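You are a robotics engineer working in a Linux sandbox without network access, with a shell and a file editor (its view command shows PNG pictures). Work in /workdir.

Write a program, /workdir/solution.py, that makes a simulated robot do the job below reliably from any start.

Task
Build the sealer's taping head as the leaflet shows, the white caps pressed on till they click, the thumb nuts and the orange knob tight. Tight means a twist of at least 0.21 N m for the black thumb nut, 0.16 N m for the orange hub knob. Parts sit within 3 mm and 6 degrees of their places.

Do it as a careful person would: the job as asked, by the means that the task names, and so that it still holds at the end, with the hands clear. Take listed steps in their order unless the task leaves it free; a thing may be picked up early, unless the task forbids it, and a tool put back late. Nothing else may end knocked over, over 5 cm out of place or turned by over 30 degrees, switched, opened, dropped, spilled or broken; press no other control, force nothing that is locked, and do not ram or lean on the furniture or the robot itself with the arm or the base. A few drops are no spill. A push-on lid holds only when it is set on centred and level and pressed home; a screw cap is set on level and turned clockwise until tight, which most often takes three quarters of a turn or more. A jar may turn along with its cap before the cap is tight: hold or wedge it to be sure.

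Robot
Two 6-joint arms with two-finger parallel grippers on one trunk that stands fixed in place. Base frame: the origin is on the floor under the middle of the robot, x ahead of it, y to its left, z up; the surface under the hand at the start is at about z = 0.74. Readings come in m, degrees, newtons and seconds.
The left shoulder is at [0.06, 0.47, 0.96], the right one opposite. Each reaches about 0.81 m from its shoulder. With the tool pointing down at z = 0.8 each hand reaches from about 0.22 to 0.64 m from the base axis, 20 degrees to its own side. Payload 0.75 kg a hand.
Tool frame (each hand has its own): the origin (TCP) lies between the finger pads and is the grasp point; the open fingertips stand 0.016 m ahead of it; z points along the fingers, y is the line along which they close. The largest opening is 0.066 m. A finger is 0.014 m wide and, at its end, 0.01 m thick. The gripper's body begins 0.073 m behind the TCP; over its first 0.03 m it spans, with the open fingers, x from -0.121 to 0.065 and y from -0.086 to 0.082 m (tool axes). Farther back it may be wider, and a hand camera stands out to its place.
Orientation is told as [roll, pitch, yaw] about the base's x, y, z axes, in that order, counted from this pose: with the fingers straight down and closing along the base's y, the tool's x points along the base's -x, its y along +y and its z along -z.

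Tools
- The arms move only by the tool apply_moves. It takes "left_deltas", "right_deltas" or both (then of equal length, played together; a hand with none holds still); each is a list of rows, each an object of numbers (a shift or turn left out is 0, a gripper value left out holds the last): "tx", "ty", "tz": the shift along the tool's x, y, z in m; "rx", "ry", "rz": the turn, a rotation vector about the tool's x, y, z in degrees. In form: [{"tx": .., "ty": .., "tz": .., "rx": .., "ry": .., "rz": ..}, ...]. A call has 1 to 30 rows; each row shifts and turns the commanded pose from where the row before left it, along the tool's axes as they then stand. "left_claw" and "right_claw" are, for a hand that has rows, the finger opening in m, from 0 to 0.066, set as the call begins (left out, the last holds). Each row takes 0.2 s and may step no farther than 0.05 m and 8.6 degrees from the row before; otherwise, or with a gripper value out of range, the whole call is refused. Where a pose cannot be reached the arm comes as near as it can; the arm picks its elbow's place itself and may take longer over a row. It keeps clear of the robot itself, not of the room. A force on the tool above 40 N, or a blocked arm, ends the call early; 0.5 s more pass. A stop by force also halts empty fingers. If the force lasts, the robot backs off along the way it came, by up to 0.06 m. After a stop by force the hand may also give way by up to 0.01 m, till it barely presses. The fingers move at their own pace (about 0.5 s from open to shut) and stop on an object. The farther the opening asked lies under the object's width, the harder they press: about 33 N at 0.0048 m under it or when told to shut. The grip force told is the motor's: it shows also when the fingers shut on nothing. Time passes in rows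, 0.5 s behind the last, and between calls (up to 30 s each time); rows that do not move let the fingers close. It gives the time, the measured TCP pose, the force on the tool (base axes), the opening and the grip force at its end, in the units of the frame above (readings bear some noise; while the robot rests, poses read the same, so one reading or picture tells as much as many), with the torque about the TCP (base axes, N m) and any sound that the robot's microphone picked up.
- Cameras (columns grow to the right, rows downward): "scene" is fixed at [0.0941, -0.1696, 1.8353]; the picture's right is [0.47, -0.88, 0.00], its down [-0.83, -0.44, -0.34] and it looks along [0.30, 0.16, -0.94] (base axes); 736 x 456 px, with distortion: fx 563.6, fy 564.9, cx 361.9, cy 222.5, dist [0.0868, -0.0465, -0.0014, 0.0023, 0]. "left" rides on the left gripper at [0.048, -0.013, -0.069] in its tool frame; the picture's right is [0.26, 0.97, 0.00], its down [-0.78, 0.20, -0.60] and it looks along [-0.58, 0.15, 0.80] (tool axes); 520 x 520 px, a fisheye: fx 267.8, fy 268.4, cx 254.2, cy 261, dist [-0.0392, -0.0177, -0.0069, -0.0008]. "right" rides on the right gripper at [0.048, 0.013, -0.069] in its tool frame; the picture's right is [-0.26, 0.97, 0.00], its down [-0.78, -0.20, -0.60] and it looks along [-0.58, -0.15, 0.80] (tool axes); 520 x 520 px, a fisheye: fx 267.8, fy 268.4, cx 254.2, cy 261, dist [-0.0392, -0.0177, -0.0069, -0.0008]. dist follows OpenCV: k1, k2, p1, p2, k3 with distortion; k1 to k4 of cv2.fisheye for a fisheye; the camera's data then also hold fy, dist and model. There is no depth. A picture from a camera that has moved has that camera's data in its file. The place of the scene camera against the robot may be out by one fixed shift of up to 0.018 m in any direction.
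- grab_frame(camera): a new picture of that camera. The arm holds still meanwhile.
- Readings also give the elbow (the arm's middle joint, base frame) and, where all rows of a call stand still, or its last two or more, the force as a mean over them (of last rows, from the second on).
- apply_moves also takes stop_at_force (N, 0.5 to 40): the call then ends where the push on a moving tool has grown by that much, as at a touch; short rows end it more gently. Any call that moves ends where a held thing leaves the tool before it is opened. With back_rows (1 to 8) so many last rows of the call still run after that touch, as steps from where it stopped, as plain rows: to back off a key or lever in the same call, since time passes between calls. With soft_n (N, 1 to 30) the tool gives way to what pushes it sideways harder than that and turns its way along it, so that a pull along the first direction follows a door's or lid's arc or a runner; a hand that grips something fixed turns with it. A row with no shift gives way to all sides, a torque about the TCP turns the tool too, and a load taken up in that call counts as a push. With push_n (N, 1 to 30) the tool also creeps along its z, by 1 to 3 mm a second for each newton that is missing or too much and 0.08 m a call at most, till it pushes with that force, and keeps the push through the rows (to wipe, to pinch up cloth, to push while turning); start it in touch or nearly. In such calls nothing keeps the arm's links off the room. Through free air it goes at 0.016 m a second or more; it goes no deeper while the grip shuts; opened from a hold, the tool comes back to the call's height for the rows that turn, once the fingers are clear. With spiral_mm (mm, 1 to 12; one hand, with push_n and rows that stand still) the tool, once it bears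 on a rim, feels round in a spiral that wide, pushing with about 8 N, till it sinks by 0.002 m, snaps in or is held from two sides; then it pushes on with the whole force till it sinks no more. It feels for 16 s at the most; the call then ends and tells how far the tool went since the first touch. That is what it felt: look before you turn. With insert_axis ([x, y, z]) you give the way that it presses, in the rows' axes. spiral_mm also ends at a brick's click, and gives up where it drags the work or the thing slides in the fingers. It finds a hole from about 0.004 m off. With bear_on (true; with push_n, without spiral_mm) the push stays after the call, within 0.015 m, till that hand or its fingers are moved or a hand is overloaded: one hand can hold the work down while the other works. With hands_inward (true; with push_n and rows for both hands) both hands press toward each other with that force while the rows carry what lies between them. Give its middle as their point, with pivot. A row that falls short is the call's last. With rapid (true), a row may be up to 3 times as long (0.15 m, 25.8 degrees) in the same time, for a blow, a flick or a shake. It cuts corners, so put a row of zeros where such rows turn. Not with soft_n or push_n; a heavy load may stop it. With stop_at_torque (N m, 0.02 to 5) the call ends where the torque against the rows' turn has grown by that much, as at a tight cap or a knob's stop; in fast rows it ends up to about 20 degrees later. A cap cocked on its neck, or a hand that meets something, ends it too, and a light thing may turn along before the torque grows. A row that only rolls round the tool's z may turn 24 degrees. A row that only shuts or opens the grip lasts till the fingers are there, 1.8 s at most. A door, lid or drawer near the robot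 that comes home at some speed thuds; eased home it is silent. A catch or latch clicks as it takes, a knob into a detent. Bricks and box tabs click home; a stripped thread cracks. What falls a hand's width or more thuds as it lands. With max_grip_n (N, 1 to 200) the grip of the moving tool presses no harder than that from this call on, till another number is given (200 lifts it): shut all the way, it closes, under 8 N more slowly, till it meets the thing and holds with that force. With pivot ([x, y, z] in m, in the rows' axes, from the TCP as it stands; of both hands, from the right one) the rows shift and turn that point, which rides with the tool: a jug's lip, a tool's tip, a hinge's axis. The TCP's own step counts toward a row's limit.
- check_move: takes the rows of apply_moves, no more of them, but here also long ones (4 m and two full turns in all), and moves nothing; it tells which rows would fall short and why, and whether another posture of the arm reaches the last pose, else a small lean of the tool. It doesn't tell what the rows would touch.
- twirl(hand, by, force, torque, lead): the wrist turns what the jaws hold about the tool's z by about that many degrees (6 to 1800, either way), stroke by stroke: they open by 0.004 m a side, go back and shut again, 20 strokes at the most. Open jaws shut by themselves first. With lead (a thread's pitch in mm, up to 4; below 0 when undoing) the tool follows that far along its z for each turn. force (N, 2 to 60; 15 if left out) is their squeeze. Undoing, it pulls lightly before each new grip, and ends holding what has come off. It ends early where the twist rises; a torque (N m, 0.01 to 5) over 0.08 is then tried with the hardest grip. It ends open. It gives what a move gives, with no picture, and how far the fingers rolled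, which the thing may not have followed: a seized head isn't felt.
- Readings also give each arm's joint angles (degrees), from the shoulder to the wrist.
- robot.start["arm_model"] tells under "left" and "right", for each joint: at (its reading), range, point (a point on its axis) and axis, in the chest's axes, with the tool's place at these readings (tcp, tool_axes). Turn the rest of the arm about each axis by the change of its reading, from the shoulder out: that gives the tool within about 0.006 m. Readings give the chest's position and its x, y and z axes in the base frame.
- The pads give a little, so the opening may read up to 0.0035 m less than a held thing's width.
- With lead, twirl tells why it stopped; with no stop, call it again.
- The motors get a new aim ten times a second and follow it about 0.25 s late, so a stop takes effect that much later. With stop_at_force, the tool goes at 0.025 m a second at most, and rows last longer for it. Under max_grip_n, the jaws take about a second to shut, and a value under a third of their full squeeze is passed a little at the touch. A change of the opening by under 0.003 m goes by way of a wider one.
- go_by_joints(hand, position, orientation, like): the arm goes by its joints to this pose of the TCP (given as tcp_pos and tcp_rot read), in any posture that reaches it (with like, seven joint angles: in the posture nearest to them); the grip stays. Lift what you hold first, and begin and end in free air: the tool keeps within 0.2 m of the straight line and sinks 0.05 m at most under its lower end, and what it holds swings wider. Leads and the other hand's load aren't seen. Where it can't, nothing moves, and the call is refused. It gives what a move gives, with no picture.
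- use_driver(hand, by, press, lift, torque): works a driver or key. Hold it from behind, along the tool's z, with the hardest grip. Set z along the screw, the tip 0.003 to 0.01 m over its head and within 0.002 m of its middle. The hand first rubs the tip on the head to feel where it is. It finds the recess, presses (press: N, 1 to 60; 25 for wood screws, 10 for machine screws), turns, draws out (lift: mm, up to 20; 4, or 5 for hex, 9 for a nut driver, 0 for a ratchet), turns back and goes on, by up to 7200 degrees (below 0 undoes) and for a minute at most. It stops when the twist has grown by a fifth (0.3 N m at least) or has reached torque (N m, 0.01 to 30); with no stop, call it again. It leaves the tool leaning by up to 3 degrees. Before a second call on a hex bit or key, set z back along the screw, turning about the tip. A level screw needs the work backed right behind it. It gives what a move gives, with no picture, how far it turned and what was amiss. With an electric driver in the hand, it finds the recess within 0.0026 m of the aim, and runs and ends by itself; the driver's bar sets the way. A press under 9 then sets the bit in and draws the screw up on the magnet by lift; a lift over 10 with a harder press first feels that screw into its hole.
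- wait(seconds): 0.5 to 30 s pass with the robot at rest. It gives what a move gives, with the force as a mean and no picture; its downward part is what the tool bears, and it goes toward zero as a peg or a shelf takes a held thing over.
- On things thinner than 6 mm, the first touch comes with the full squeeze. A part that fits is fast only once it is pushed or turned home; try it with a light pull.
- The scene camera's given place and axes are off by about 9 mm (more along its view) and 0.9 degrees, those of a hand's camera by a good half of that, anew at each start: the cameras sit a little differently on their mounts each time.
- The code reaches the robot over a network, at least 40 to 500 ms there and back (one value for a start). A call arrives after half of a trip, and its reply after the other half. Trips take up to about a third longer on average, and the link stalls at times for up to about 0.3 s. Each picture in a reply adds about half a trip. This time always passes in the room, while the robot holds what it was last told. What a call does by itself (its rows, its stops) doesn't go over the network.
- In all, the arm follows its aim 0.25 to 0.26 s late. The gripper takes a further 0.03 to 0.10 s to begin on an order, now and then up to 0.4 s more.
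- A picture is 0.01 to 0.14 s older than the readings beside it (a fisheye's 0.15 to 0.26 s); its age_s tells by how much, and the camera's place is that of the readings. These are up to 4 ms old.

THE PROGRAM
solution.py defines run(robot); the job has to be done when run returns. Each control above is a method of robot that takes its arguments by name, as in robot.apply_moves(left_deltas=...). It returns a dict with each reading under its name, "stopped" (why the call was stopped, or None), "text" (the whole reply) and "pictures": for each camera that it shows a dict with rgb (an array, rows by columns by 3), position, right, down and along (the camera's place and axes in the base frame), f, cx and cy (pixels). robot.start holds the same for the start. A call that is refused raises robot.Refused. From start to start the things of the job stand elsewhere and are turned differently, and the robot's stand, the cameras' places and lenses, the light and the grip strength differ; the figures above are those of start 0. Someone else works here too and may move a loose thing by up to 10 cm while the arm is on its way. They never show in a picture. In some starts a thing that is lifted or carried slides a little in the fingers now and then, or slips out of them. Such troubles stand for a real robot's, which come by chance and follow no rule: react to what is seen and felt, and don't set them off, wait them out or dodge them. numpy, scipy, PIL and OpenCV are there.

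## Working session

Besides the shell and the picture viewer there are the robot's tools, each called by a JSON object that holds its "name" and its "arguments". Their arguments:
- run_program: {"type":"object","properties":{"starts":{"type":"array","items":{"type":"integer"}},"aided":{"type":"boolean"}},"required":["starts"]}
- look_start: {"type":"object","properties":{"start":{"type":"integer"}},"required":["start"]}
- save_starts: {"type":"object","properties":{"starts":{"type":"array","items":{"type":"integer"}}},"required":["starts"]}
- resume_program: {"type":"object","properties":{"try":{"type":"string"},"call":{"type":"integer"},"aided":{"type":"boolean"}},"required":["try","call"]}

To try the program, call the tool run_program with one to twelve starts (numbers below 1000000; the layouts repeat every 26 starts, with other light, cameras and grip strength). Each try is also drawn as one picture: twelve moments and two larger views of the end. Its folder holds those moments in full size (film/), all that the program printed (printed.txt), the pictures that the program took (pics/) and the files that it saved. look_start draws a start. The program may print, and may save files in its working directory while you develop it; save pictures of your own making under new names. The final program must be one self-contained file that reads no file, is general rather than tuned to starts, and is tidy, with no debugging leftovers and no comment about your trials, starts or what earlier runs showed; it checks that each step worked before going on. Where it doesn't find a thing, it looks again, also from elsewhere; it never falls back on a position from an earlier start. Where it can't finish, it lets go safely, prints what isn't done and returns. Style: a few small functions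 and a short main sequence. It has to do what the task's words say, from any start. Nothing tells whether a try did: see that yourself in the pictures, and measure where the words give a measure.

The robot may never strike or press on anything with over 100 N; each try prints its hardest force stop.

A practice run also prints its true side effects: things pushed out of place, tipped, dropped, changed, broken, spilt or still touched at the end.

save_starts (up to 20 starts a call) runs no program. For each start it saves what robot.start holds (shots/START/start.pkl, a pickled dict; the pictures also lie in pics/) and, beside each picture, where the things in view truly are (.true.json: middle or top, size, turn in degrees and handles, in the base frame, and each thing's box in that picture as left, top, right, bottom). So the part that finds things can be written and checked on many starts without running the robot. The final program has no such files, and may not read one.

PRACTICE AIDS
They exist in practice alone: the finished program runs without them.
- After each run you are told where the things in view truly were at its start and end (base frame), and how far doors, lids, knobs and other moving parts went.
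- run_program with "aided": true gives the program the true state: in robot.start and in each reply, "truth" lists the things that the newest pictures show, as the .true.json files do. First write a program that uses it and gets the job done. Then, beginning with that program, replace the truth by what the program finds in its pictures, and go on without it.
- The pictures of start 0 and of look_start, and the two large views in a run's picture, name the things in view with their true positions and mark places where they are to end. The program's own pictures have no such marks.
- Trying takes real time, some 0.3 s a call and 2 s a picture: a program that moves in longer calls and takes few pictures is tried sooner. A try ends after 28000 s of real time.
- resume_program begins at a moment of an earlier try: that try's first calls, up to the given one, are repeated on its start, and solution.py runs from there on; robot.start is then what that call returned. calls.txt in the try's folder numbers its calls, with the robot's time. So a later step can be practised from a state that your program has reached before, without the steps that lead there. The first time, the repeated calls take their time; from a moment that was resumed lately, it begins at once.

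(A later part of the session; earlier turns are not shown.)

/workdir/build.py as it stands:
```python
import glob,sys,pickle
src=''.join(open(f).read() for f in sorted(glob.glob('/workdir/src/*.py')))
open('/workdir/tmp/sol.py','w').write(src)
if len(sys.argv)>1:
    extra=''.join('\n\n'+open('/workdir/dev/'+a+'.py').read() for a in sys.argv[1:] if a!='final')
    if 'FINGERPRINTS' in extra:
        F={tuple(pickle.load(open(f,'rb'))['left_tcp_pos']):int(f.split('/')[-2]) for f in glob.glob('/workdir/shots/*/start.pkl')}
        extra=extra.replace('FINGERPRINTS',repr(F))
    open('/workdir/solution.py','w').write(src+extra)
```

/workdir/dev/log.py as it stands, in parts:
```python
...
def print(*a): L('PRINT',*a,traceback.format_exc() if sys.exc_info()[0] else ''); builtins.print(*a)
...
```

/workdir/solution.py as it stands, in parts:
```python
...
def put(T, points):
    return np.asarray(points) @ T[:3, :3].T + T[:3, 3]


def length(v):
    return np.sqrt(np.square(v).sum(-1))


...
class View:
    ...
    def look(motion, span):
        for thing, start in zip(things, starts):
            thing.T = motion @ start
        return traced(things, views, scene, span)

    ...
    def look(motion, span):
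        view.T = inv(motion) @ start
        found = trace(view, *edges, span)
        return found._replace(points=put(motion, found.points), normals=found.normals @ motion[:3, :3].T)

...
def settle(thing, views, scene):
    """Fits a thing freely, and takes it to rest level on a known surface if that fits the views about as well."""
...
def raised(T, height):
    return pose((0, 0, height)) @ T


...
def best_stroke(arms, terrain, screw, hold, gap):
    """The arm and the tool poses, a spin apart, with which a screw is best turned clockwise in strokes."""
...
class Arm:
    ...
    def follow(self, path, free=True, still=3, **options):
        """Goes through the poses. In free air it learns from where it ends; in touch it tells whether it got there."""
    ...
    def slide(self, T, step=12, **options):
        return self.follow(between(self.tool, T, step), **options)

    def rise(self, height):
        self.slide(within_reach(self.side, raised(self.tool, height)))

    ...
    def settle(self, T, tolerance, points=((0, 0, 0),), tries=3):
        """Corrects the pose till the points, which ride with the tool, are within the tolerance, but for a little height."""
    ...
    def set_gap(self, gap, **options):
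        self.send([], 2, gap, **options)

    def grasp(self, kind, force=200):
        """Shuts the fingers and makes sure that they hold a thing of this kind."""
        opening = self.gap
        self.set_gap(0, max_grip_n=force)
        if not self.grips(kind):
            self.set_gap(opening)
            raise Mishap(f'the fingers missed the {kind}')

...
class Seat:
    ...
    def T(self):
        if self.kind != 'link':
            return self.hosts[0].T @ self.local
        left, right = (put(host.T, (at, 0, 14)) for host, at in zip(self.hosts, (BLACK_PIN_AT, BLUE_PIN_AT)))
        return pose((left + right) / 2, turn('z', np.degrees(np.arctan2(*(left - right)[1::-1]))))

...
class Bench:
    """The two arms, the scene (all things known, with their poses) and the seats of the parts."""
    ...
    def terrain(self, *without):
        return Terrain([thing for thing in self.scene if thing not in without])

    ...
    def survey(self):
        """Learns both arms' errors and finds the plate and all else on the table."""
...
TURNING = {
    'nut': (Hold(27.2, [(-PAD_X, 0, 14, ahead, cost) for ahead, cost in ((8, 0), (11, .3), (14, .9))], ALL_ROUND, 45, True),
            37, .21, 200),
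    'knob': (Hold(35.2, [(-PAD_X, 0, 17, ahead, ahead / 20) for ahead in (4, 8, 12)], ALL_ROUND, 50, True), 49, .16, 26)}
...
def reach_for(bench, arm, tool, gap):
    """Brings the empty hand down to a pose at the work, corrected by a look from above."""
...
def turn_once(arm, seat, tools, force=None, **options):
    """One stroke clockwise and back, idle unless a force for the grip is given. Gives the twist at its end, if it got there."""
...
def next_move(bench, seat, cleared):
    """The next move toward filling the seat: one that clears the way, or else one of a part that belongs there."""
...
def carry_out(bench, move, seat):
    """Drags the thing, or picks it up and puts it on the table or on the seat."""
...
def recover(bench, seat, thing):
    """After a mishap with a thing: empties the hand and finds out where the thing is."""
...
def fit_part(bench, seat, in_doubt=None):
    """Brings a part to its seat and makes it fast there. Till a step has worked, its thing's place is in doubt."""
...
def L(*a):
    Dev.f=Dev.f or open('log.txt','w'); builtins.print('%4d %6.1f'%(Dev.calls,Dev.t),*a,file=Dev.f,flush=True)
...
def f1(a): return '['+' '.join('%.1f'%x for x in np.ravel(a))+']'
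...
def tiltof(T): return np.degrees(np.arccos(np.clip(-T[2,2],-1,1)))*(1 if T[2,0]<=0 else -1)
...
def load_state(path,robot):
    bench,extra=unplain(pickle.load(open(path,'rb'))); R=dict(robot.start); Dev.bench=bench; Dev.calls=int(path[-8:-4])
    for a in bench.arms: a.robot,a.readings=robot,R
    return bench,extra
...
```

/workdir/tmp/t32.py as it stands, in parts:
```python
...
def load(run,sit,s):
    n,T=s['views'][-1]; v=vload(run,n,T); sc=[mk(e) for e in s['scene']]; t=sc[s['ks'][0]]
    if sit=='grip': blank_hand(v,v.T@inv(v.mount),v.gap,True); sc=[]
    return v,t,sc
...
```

```bash
cd /workdir; grep -h -E "CURVE|TWIRL| AT " runs/014_start2/log.txt | cut -c1-330 | head -50; grep -l CURVE runs/*/log.txt; grep -n "PAD_X\|ALL_ROUND\|def grasps_of" src/*.py | head -20; grep -n "def grasps_of" -A16 src/g_plan.py
```

```text
 277  639.2 TWIRL 32.200000000000045 [1.3 -1.2 0.0][0.4 0.0 -118.5] h [ 0.3 -1.  23.9] [-33.8  23.6 100.1   0.7  55.1 165.4] the arm has no room for the strokes ['fingers rolled: 244.0', 'strokes: 5', 'stopped: the arm has no room for the strokes']
 278  666.5 TWIRL 27.299999999999955 [-0.6 -0.1 -0.2][-0.1 -0.0 9.3] h [-0.2 -0.7 24.1] [-33.8  23.5 100.3   0.6  55.1 174.9] the arm has no room for the strokes ['fingers rolled: 3.0', 'strokes: 3', 'stopped: the arm has no room for the strokes']
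 292  697.2 AT [-63.4 -30.3  30.3]
 295  700.8 CURVE free cw gap 36.7 F[4.3 -7.8 -2.2] T[0.27 0.08 0.19] 0.2:0.23 0.2:0.24 0.5:0.19
 299  705.2 CURVE free ccw gap 36.7 F[-0.2 -0.1 0.3] T[0.06 0.00 0.08] -2.1:0.06 -3.2:0.04 -5.4:0.08
 313  721.7 CURVE undo gap 0.0 F[0.2 2.1 -1.5] T[-0.26 -0.05 -0.18] -1.3:0.20 -2.5:0.04 -4.2:-0.19 -5.6:0.18 -7.2:0.18 -8.8:-0.21 -10.6:0.19 -11.7:-0.05 -13.0:0.05 -14.7:-0.09 -16.1:-0.18 -17.8:-0.18
 342  758.0 CURVE cw 7 gap 0.1 F[0.0 -1.5 4.1] T[0.19 -0.03 0.21] -0.0:0.19 -0.1:0.16 0.1:0.19 0.1:0.16 0.2:0.09 0.1:0.06 0.5:0.25 0.4:0.20 0.3:0.06 0.2:0.07 -0.2:0.11 0.0:0.09 -0.5:0.19 -0.2:0.09 -0.2:0.24 -0.2:0.25 -0.3:0.23 -0.1:0.17 0.7:0.25 0.6:0.21
 354  770.8 AT [-55.3 -30.9  22.3]
 375  796.1 CURVE cw 10 gap 0.0 F[-0.2 -0.3 7.8] T[-0.07 -0.04 -0.02] 1.1:0.16 -0.0:0.14 -0.2:0.13 -0.3:0.23 0.4:0.25 0.4:0.22 -0.0:0.18 0.3:0.27 0.4:0.20 0.6:0.03 0.9:0.07 0.8:0.05 0.0:0.16 0.8:0.14 1.1:0.09 -0.0:0.17 0.5:0.25 0.3:0.20 -0.1:0.28 0.9:-0.02
 383  804.6 AT [-45.7 -39.9  38.6]
 404  830.0 CURVE cw 13 gap 0.0 F[0.8 -0.2 3.4] T[-0.01 0.19 0.00] 0.8:-0.08 -0.7:0.01 -0.8:-0.13 -1.0:-0.11 -0.7:-0.12 0.3:-0.11 0.3:0.13 0.7:0.10 -2.1:-0.11 0.1:-0.18 -0.5:-0.12 -0.8:-0.06 -0.4:0.18 0.0:-0.14 -0.6:-0.04 -0.4:-0.06 -0.7:0.17 -1.0:0.00 -0.5:-0.02 -0.3:0.00
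 446  916.4 TWIRL 3.2999999999999545 [0.2 -1.0 0.2][0.1 -0.0 -0.0] h [ 1.3  1.1 28.4] [ 51.6  52.9  46.4  -3.5  81.7 -84.7] the jaws are shut, and hold nothing ['fingers rolled: 0.0', 'strokes: 0', 'stopped: the jaws are shut, and hold nothing']
 447  918.5 TWIRL 2.1000000000000227 [0.1 0.2 0.5][-0.1 0.0 0.0] h [ 1.2  0.9 27.9] [ 51.6  53.   46.4  -3.5  81.8 -84.8] the jaws are shut, and hold nothing ['fingers rolled: 0.0', 'strokes: 0', 'stopped: the jaws are shut, and hold nothing']
 456  930.6 AT [-0.2  0.7 18.6]
 459  934.2 CURVE free cw gap 36.0 F[-6.0 -7.0 2.1] T[0.11 -0.11 0.08] 1.1:0.03 3.5:0.05 5.2:0.08
 463  938.6 CURVE free ccw gap 36.0 F[12.3 16.3 2.8] T[-0.26 0.10 -0.06] -1.8:0.04 -3.7:-0.02 -5.8:-0.06
 477  955.1 CURVE undo gap 7.1 F[8.8 12.8 4.2] T[-0.34 0.14 -0.20] -0.3:-0.16 -2.0:-0.17 -3.5:-0.18 -4.9:-0.10 -6.8:-0.09 -8.1:-0.17 -9.5:-0.16 -10.9:-0.20 -12.7:-0.20 -14.0:-0.16 -15.6:-0.16 -17.0:-0.20
 501  985.5 CURVE cw 7 gap 7.3 F[-16.0 -20.0 1.7] T[0.21 -0.27 0.21] 1.7:0.17 3.5:0.15 5.7:0.16 7.6:0.16 9.8:0.14 11.7:0.15 13.7:0.14 15.5:0.10 17.7:0.12 19.7:0.14 21.7:0.14 23.7:0.09 25.8:0.11 28.0:0.11 29.9:0.11 31.7:0.17 33.5:0.18 35.7:0.18 37.7:0.14 39.8:0.21
 506  994.7 AT [ 0.8  0.3 21.2]
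 527 1020.2 CURVE cw 10 gap 7.2 F[-2.4 -3.7 5.4] T[-0.18 0.11 0.17] 1.2:0.16 3.2:0.17 5.4:0.18 7.2:0.19 9.3:0.15 11.3:0.19 13.4:0.20 15.0:0.20 17.4:0.17 19.3:0.13 21.2:0.09 23.6:0.11 25.7:0.08 27.3:0.08 29.1:0.16 31.2:0.16 33.1:0.20 34.9:0.21 37.2:0.17 39.2:0.17
 534 1032.6 AT [-0.1 -0.2 23.3]
 555 1058.1 CURVE cw 13 gap 7.7 F[0.8 0.9 3.8] T[-0.09 0.03 0.16] 1.2:0.23 3.5:0.18 5.6:0.18 7.6:0.11 9.1:0.22 11.5:0.15 13.5:0.11 15.4:0.20 17.6:0.19 19.6:0.18 21.5:0.15 23.6:0.15 25.6:0.15 27.6:0.06 29.3:0.17 31.4:0.21 33.3:0.19 35.7:0.18 37.3:0.20 39.2:0.16
 606 1154.3 TWIRL 2.3999999999998636 [0.0 0.4 0.9][-0.0 0.1 -0.1] h [-0.1  0.4 27.4] [-51.9  27.8  92.1   0.   59.6 -79.2] the jaws are shut, and hold nothing ['fingers rolled: 0.0', 'strokes: 0', 'stopped: the jaws are shut, and hold nothing']
 607 1156.5 TWIRL 2.2000000000000455 [-0.1 0.3 0.5][-0.1 -0.0 -0.1] h [-0.2  0.7 26.9] [-51.8  27.8  92.1   0.   59.6 -79.3] the jaws are shut, and hold nothing ['fingers rolled: 0.0', 'strokes: 0', 'stopped: the jaws are shut, and hold nothing']
 616 1168.7 AT [ 0.2 -0.8 18.1]
 619 1172.3 CURVE free cw gap 36.0 F[-1.0 3.5 1.8] T[-0.25 -0.26 0.03] 1.3:0.06 3.5:0.02 5.3:0.03
 623 1176.7 CURVE free ccw gap 35.9 F[-1.6 1.4 -1.7] T[-0.08 -0.10 -0.03] -1.8:-0.06 -3.5:-0.03 -5.6:-0.03
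 637 1193.2 CURVE undo gap 7.3 F[-3.5 5.0 -1.0] T[-0.40 -0.16 -0.15] -0.8:-0.19 -2.1:-0.17 -3.7:-0.19 -5.2:-0.15 -6.7:-0.10 -8.1:-0.12 -9.8:-0.16 -11.4:-0.10 -12.8:-0.09 -14.2:-0.09 -15.5:-0.18 -17.3:-0.15
 662 1225.2 CURVE cw 7 gap 7.3 F[2.1 -2.6 1.9] T[-0.05 -0.12 0.13] 1.5:0.06 3.3:0.21 5.7:0.06 7.2:0.13 9.2:0.12 11.4:0.08 13.4:0.09 15.4:0.13 17.1:0.11 19.0:0.17 21.4:0.18 23.1:0.20 24.7:0.29 27.1:0.21 29.2:0.19 31.5:0.18 32.9:0.20 35.2:0.12 37.5:0.12 39.6:0.13
 667 1234.5 AT [-0.1  0.2 21.9]
 688 1259.8 CURVE cw 10 gap 7.5 F[-0.9 -0.2 0.5] T[-0.25 -0.20 0.17] 1.3:0.12 3.1:0.15 5.2:0.16 7.0:0.15 9.4:0.10 11.3:0.16 13.1:0.16 15.2:0.19 17.4:0.15 18.7:0.25 20.8:0.27 23.0:0.22 24.9:0.21 26.7:0.19 29.4:0.16 31.0:0.16 33.1:0.16 35.6:0.10 37.2:0.14 39.0:0.17
 693 1268.8 AT [-0.2 -0.1 26.4]
 714 1294.3 CURVE cw 13 gap 0.2 F[-1.9 2.9 4.5] T[-0.04 -0.09 0.05] 2.3:0.01 4.2:-0.01 5.9:0.07 8.3:0.03 9.9:0.09 11.6:0.10 14.2:0.01 15.7:0.08 18.2:0.03 19.8:0.08 22.1:0.02 24.1:-0.04 25.7:0.11 27.8:0.00 30.0:-0.01 31.8:-0.03 33.9:0.03 35.8:-0.01 38.0:0.00 39.9:0.05
runs/014_start2/log.txt
src/g_plan.py:79:ALL_ROUND, PAD_X, SIDE_ROOM = range(0, 360, 15), 2, np.array((3.5, 6, 9))
src/g_plan.py:84:        (18, 0, 0), (10, 0, .15), (2, 0, .5), (14, 6, .3), (14, 10, .5), (14, 13, .8), (5, 11, 1.2))], ALL_ROUND, 80, True)
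src/g_plan.py:89:        (0, 6, 0), (0, 9, .15), (0, 12, .5), (2, 12, .8), (-2, 12, .8), (2, 14, 1.3), (-2, 14, 1.3))], ALL_ROUND, 180, True)
src/g_plan.py:92:ARM_HOLD = Hold(21.8, [(0, 0, 46, 0, 0), (0, 0, 38, 0, .3), (0, 0, 44, 9, .8)], ALL_ROUND, 90, False)
src/g_plan.py:97:    'cover': Hold(21.8, [(10, 0, 24, 0, 0), (10, 0, 24, 4, .3)], ALL_ROUND, 50, False),
src/g_plan.py:99:                 ALL_ROUND, 50, True),
src/g_plan.py:100:    'hub': Hold(21.8, [(0, 0, 56, 8, 0), (0, 0, 56, 11, .3)], ALL_ROUND, 60, True),
src/g_plan.py:106:def grasps_of(hold):
src/g_plan.py:115:            tool = pose((0, 0, 0), turn('y', -slant) @ DOWN @ turn('z', skew)) @ pose((-PAD_X, 0, -ahead))
src/g_plan.py:339:    tools = grasps_of(Hold(0, [(0, 0, 0, 0, 0)], ALL_ROUND, slant, True))[0].reshape(-1, 4, 4)
src/h_arm.py:97:        thing.T, pads = tool @ self.grip, tool @ pose((PAD_X, 0, 8))
src/j_skills.py:227:    'nut': (Hold(27.2, [(-PAD_X, 0, 14, ahead, cost) for ahead, cost in ((8, 0), (11, .3), (14, .9))], ALL_ROUND, 45, True),
src/j_skills.py:229:    'knob': (Hold(35.2, [(-PAD_X, 0, 17, ahead, ahead / 20) for ahead in (4, 8, 12)], ALL_ROUND, 50, True), 49, .16, 26)}
src/j_skills.py:282:    for _ in range(24 + 16 * len(ALL_ROUND) // (len(tools) - 1)):
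106:def grasps_of(hold):
107-    """Tool poses in the thing's frame, and their costs, by way of holding and by spin.
108-
109-    A small thing on its side may also be pinched askew, to get it out of a tight place."""
110-    spins, ways = poses((0, 0, 0), about(2, hold.spins)), []
111-    leans = [(slant, 0) for slant in range(-hold.slant, hold.slant + 1, 5)]
112-    leans += [(slant, skew) for slant in (-100, -90, -80, 80, 90, 100) for skew in (20, -20) if hold.slant == 180]
113-    for *place, ahead, cost in hold.places:
114-        for slant, skew in leans:
115-            tool = pose((0, 0, 0), turn('y', -slant) @ DOWN @ turn('z', skew)) @ pose((-PAD_X, 0, -ahead))
116-            ways.append((spins @ pose(place) @ tool if hold.round else pose(place) @ spins @ tool,
117-                         np.full(len(spins), cost + abs(skew) / 4)))
118-    return tuple(map(np.array, zip(*ways)))
119-
120-
121-LIMITS = np.array([(-120, 120), (-90, 69), (34, 170), (-110, 110), (12, 120), (-168, 168)])
122-WEIGHTS = {'cover': 3.5, 'roll': 3, 'brass roller': 2.4}
```

```bash
cd /workdir; python3 - <<'E'
import pickle,glob
for f in sorted(glob.glob('runs/0*/v*.pkl')):
    pass
import os
for r in sorted(os.listdir('runs')):
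    fs=sorted(glob.glob(f'runs/{r}/v*.pkl'))
    if not fs: continue
    try: d=pickle.load(open(fs[-1],'rb'))
    except Exception as e: continue
    if d.get('truth'): print(r,len(fs),[t.get('name') for t in d['truth']] if isinstance(d['truth'],list) else type(d['truth']))
E
ls shots/0; python3 -c "
import json;d=json.load(open('/workdir/shots/0/pics/000_scene.true.json')) if __import__('os').path.exists('/workdir/shots/0/pics/000_scene.true.json') else None;print(str(d)[:1500])"
```

```text
pics
start.pkl
{'time_s': 0.0, 'things': [{'name': 'black swing arm', 'centre': [0.431, 0.262, 0.773], 'size': [0.135, 0.022, 0.066], 'yaw': -6.0, 'tilt': 0, 'foot_top_z': [0.74, 0.806], 'box': [233, 144, 275, 204]}, {'name': 'red rubber roller', 'centre': [0.364, -0.282, 0.775], 'size': [0.048, 0.048, 0.05], 'yaw': -178.0, 'tilt': 0, 'foot_top_z': [0.75, 0.8]}, {'name': 'blue swing arm', 'centre': [0.608, 0.241, 0.773], 'size': [0.105, 0.022, 0.066], 'yaw': -1.0, 'tilt': 0, 'foot_top_z': [0.74, 0.806], 'box': [287, 88, 319, 140]}, {'name': 'black rubber roller', 'centre': [0.463, -0.461, 0.765], 'size': [0.048, 0.048, 0.05], 'yaw': 17.0, 'tilt': 0, 'foot_top_z': [0.74, 0.79], 'box': [566, 310, 601, 340]}, {'name': 'link bar', 'centre': [0.476, 0.342, 0.76], 'size': [0.224, 0.018, 0.009], 'yaw': -4.0, 'tilt': 0, 'foot_top_z': [0.756, 0.765], 'box': [198, 102, 264, 185]}, {'name': 'white guide roller', 'centre': [0.419, -0.364, 0.777], 'size': [0.024, 0.024, 0.054], 'yaw': 73.0, 'tilt': 0, 'foot_top_z': [0.75, 0.804], 'box': [518, 311, 539, 328]}, {'name': 'knurled brass roller', 'centre': [0.734, -0.269, 0.767], 'size': [0.028, 0.028, 0.054], 'yaw': -71.0, 'tilt': 0, 'foot_top_z': [0.74, 0.794], 'box': [531, 158, 552, 180]}, {'name': 'white guide roller', 'centre': [0.463, -0.315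, 0.777], 'size': [0.024, 0.024, 0.054], 'yaw': 57.0, 'tilt': 0, 'foot_top_z': [0.75, 0.804], 'box': [504, 279, 523, 297]}, {'name': 'spacer tube', 'centre': [0.364, -0.15, 0.77], 'size': [0.016, 0.016, 0.06], 'yaw'
```

```bash
cd /workdir; cat > dev/exp3.py <<'E'
def nut_truth(arm,seat):
    arm.look(); t=arm.readings.get('truth'); t=t['things'] if isinstance(t,dict) else t
    return [(x['centre'],x['yaw']) for x in t or [] if 'nut' in x['name'] and length(1000*np.array(x['centre'][:2])-seat.T[:2,3])<15]
def run(robot):
  P=builtins.print
  try:
    bench,_=load_state('/workdir/runs/025_start129/state1108.pkl',robot)
    for a in bench.arms: a.usual_gain=np.ones(3); a.popped=False
    for seat in [s for s in bench.seats if s.kind=='nut' and s.done]:
        hold, opening, needed, force = TURNING['nut']
        arm, tools = best_stroke(bench.arms, bench.terrain(seat.part), seat.part, hold, opening)
        reach_for(bench, arm, tools[0], opening)
        P(arm.side,len(tools),'tilt %.0f'%tiltof(tools[0]),f1(arm.q),nut_truth(arm,seat),[t['name'] for t in arm.readings['truth']][:16])
        for force,n,levels in((None,4,(.05,.08,.11,.14,.17)),(200,4,(.14,.18,.22,.26,.3,.34)),(200,len(tools),(.18,.22,.26,.3,.34,.4))):
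            out=[]
            for thr in levels:
                out.append('%.2f:%.2f'%(thr,turn_once(arm,seat,tools[:n],force,stop_at_torque=thr)))
            P(force,n,' '.join(out),nut_truth(arm,seat))
        arm.rise(50)
  except Exception: P(traceback.format_exc()[-900:])
E
python3 build.py log exp3; python3 -m py_compile solution.py; tail -3 runs/025_start129/calls.txt | cut -c1-200; sed -n '1106,1110p' runs/025_start129/calls.txt | cut -c1-160
```

```text
1504 3966.1 s apply_moves
1505 3966.6 s grab_frame
1506 3973.2 s apply_moves
1106 2935.3 s apply_moves
1107 2939.9 s apply_moves
1108 2940.3 s grab_frame
1109 2945.8 s apply_moves
1110 2946.2 s grab_frame
```

{"name": "resume_program", "arguments": {"try": "025_start129", "call": 1108, "aided": true}}

```text
start 129: the program ran to its end; ended at 2933 s after 6 calls; force stops 3, the hardest at 44 N; side effects: none; picture: runs/029_start129/film.png
truly, at the start (base frame, m): black swing arm middle [0.446, 0.135, 0.773], turned -159.0 degrees; red rubber roller middle [0.757, -0.384, 0.765], turned -131.0 degrees; blue swing arm middle [0.605, 0.146, 0.773], turned 176.0 degrees; black rubber roller middle [0.473, -0.624, 0.765], turned 146.0 degrees; link bar middle [0.489, 0.242, 0.76], turned -25.0 degrees; white guide roller middle [0.563, -0.452, 0.777], turned -87.0 degrees; knurled brass roller middle [0.4, -0.489, 0.777], turned 103.0 degrees; white guide roller middle [0.399, -0.311, 0.767], turned -154.0 degrees; spacer tube middle [0.458, -0.265, 0.782], turned 174.0 degrees; spacer tube middle [0.404, -0.591, 0.77], turned -35.0 degrees; spacer tube middle [0.545, -0.396, 0.78], turned 120.0 degrees; yellow cover plate middle [0.539, 0.348, 0.773], turned 147.0 degrees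; tape hub middle [0.652, -0.203, 0.773], turned -164.0 degrees; small tape roll middle [0.63, -0.013, 0.764], turned -105.0 degrees; axle cap middle [0.661, -0.549, 0.747], turned -67.0 degrees; axle cap middle [0.535, -0.577, 0.747], turned 163.0 degrees
truly, at the end (base frame, m): black swing arm middle [0.441, -0.012, 0.789], turned -155.0 degrees; red rubber roller middle [0.392, -0.107, 0.764], turned 61.0 degrees; blue swing arm middle [0.432, -0.176, 0.789], turned 144.0 degrees; black rubber roller middle [0.474, -0.624, 0.765], turned 146.0 degrees; white guide roller middle [0.563, -0.452, 0.777], turned -87.0 degrees; knurled brass roller middle [0.4, -0.487, 0.777], turned 112.0 degrees; white guide roller middle [0.399, -0.311, 0.767], turned -154.0 degrees; spacer tube middle [0.489, -0.304, 0.747], turned 90.0 degrees; spacer tube middle [0.404, -0.591, 0.77], turned -36.0 degrees; spacer tube middle [0.545, -0.396, 0.78], turned 120.0 degrees; yellow cover plate middle [0.473, -0.113, 0.83], turned -109.0 degrees; tape hub middle [0.652, -0.203, 0.773], turned -164.0 degrees; small tape roll middle [0.63, -0.013, 0.764], turned -105.0 degrees; axle cap middle [0.661, -0.549, 0.747], turned -67.0 degrees; axle cap middle [0.535, -0.577, 0.747], turned 163.0 degrees; black thumb nut middle [0.365, -0.137, 0.748], turned -90.0 degrees
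Traceback (most recent call last):
  File "solution.py", line 2313, in run
    reach_for(bench, arm, tools[0], opening)
    ~~~~~~~~~^^^^^^^^^^^^^^^^^^^^^^^^^^^^^^^
  File "solution.py", line 2195, in new
    r=old(*a,**k)
  File "solution.py", line 1953, in reach_for
    arm.slide(raised(tool, 24), gap=gap)
    ~~~~~~~~~^^^^^^^^^^^^^^^^^^^^^^^^^^^
  File "solution.py", line 1410, in slide
    return self.follow(between(self.tool, T, step), **options)
           ~~~~~~~~~~~^^^^^^^^^^^^^^^^^^^^^^^^^^^^^^^^^^^^^^^^
  File "solution.py", line 2195, in new
    r=old(*a,**k)
  File "solution.py", line 1397, in follow
    raise Mishap(stop)
<run_path>.Mishap: a place is out of reach
```

```bash
cd /workdir; cat > dev/exp3.py <<'E'
def nut_truth(arm,seat):
    arm.look(); t=arm.readings.get('truth') or []; t=t['things'] if isinstance(t,dict) else t
    r=[(x['centre'][2],x['yaw']) for x in t if 'nut' in x['name'] and length(1000*np.array(x['centre'][:2])-seat.T[:2,3])<15]
    return '%.3f/%d'%r[0] if r else 'n%d'%len(t)
def fast(arm,seat,tools,step):
    global between
    old=between; arm.grasp('nut',200)
    between=lambda a,b,s: old(a,b,step)
    try: arm.follow(tools[1:],free=False,still=0,rapid=True); t=arm.twist
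    finally: between=old; arm.set_gap(37)
    arm.follow(tools[::-1]); arm.settle(tools[0],1.2,put(inv(tools[0]),[put(seat.T,(0,0,12))])); return t
def run(robot):
  def P(*a): builtins.print(*a); L('EXP',*a)
  bench=Bench(robot)
  try:
    bench.survey(); S=bench.stages[2]
    for seat in S[3:7]: fit_part(bench,seat)
    for seat in S[7:9]:
        for _ in range(6):
            if seat.part in bench.scene: break
            move=next_move(bench,seat,[])
            try: carry_out(bench,move,seat)
            except Mishap: recover(bench,seat,move.thing)
        hold, opening, needed, force = TURNING['nut']
        arm, tools = best_stroke(bench.arms, bench.terrain(seat.part), seat.part, hold, opening)
        reach_for(bench, arm, tools[0], opening)
        P(arm.side,len(tools),'tilt %.0f'%tiltof(tools[0]),f1(arm.q),nut_truth(arm,seat))
        def series(tag,items,do): P(tag,' '.join('%s:%.2f@%s'%(x,do(x),nut_truth(arm,seat)) for x in items))
        series('idle',(.06,.1,.14),lambda x:turn_once(arm,seat,tools[:4],None,stop_at_torque=x))
        series('run',range(22 if len(tools)<10 else 13),lambda x:turn_once(arm,seat,tools,26,stop_at_torque=.3))
        series('short',range(6),lambda x:turn_once(arm,seat,tools[:4],200))
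        series('stair4',(.14,.18,.22,.26,.3),lambda x:turn_once(arm,seat,tools[:4],200,stop_at_torque=x))
        series('stairL',(.18,.22,.26,.3),lambda x:turn_once(arm,seat,tools[:8],200,stop_at_torque=x))
        series('long',range(3),lambda x:turn_once(arm,seat,tools[:8],200))
        series('fast',range(4),lambda x:fast(arm,seat,tools[:7],123))
        base=tools
        for dz in (-3,3):
            tools=np.array([raised(T,dz) for T in base]); arm.slide(tools[0],free=False)
            series('dz%d'%dz,(.22,.26,.3,1),lambda x:turn_once(arm,seat,tools[:5],200,stop_at_torque=x))
        arm.rise(50); seat.done=True
  except Exception: P(traceback.format_exc()[-900:])
E
python3 build.py log exp3; python3 -m py_compile solution.py; grep -n "^def raised" -A4 src/*.py
```

```text
src/g_plan.py:5:def raised(T, height):
src/g_plan.py-6-    return pose((0, 0, height)) @ T
src/g_plan.py-7-
src/g_plan.py-8-
src/g_plan.py-9-def yaw_of(T):
```

{"name": "run_program", "arguments": {"starts": [129], "aided": true}}

```text
start 129: the program ran to its end; ended at 2424 s after 955 calls; force stops 1, the hardest at 47 N; side effects: none; picture: runs/030_start129/film.png
truly, at the start (base frame, m): black swing arm middle [0.446, 0.135, 0.773], turned -159.0 degrees; red rubber roller middle [0.757, -0.384, 0.765], turned -131.0 degrees; blue swing arm middle [0.605, 0.146, 0.773], turned 176.0 degrees; black rubber roller middle [0.473, -0.624, 0.765], turned 146.0 degrees; link bar middle [0.489, 0.242, 0.76], turned -25.0 degrees; white guide roller middle [0.563, -0.452, 0.777], turned -87.0 degrees; knurled brass roller middle [0.4, -0.489, 0.777], turned 103.0 degrees; white guide roller middle [0.399, -0.311, 0.767], turned -154.0 degrees; spacer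 tube middle [0.458, -0.265, 0.782], turned 174.0 degrees; spacer tube middle [0.404, -0.591, 0.77], turned -35.0 degrees; spacer tube middle [0.545, -0.396, 0.78], turned 120.0 degrees; yellow cover plate middle [0.539, 0.348, 0.773], turned 147.0 degrees; tape hub middle [0.652, -0.203, 0.773], turned -164.0 degrees; small tape roll middle [0.63, -0.013, 0.764], turned -105.0 degrees; axle cap middle [0.661, -0.549, 0.747], turned -67.0 degrees; axle cap middle [0.535, -0.577, 0.747], turned 163.0 degrees
truly, at the end (base frame, m): black swing arm middle [0.446, 0.135, 0.773], turned -159.0 degrees; red rubber roller middle [0.757, -0.384, 0.765], turned -131.0 degrees; blue swing arm middle [0.605, 0.146, 0.773], turned 176.0 degrees; black rubber roller middle [0.473, -0.624, 0.765], turned 146.0 degrees; link bar middle [0.369, 0.23, 0.744], turned -24.0 degrees; white guide roller middle [0.563, -0.452, 0.777], turned -87.0 degrees; knurled brass roller middle [0.4, -0.489, 0.777], turned 103.0 degrees; white guide roller middle [0.399, -0.311, 0.767], turned -154.0 degrees; spacer tube middle [0.441, -0.088, 0.786], turned -158.0 degrees; yellow cover plate middle [0.479, -0.099, 0.833], turned -90.0 degrees; tape hub middle [0.652, -0.203, 0.773], turned -164.0 degrees; small tape roll middle [0.36, 0.043, 0.764], turned -35.0 degrees; axle cap middle [0.661, -0.549, 0.747], turned -67.0 degrees; axle cap middle [0.535, -0.577, 0.747], turned 163.0 degrees; black thumb nut middle [0.518, 0.034, 0.828], turned -53.0 degrees; black thumb nut middle [0.387, -0.363, 0.758], turned 42.0 degrees
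left 9 tilt 30 [-50.5 57.6 43.0 25.4 69.5 -74.1] n16
idle 0.06:0.00@n16 0.1:-0.02@n16 0.14:0.04@n16
run 0:0.19@n16 1:0.13@n16 2:0.24@n16 3:0.17@n16 4:0.18@n16 5:0.14@n16 6:0.14@n16 7:0.17@n16 8:0.15@n16 9:0.17@n16 10:0.13@n16 11:0.15@n16 12:0.15@n16 13:0.15@n16 14:0.17@n16 15:0.09@n16 16:0.20@n16 17:0.30@n16 18:0.35@n16 19:0.35@n16 20:0.33@n16 21:0.34@n16
short 0:0.14@n16 1:0.10@n16 2:0.05@n16 3:0.10@n16 4:0.06@n16 5:0.08@n16
stair4 0.14:0.06@n16 0.18:0.12@n16 0.22:nan@n16 0.26:0.08@n16 0.3:0.12@n16
stairL 0.18:0.20@n16 0.22:0.19@n16 0.26:0.20@n16 0.3:0.18@n16
long 0:0.17@n16 1:0.22@n16 2:0.24@n16
instance(b,str) else b) for a,b in k.items() if 'deltas' not in a and a!='insert_axis')
                            ~~~~~~~~^^^^^
    return _wrapfunc(a, 'round', decimals=decimals, out=out)
    return _wrapit(obj, method, *args, **kwds)
    result = getattr(arr, method)(*args, **kwds)
numpy._core._exceptions._UFuncOutputCastingError: Cannot cast ufunc 'multiply' output from dtype('float64') to dtype('bool') with casting rule 'same_kind'
```

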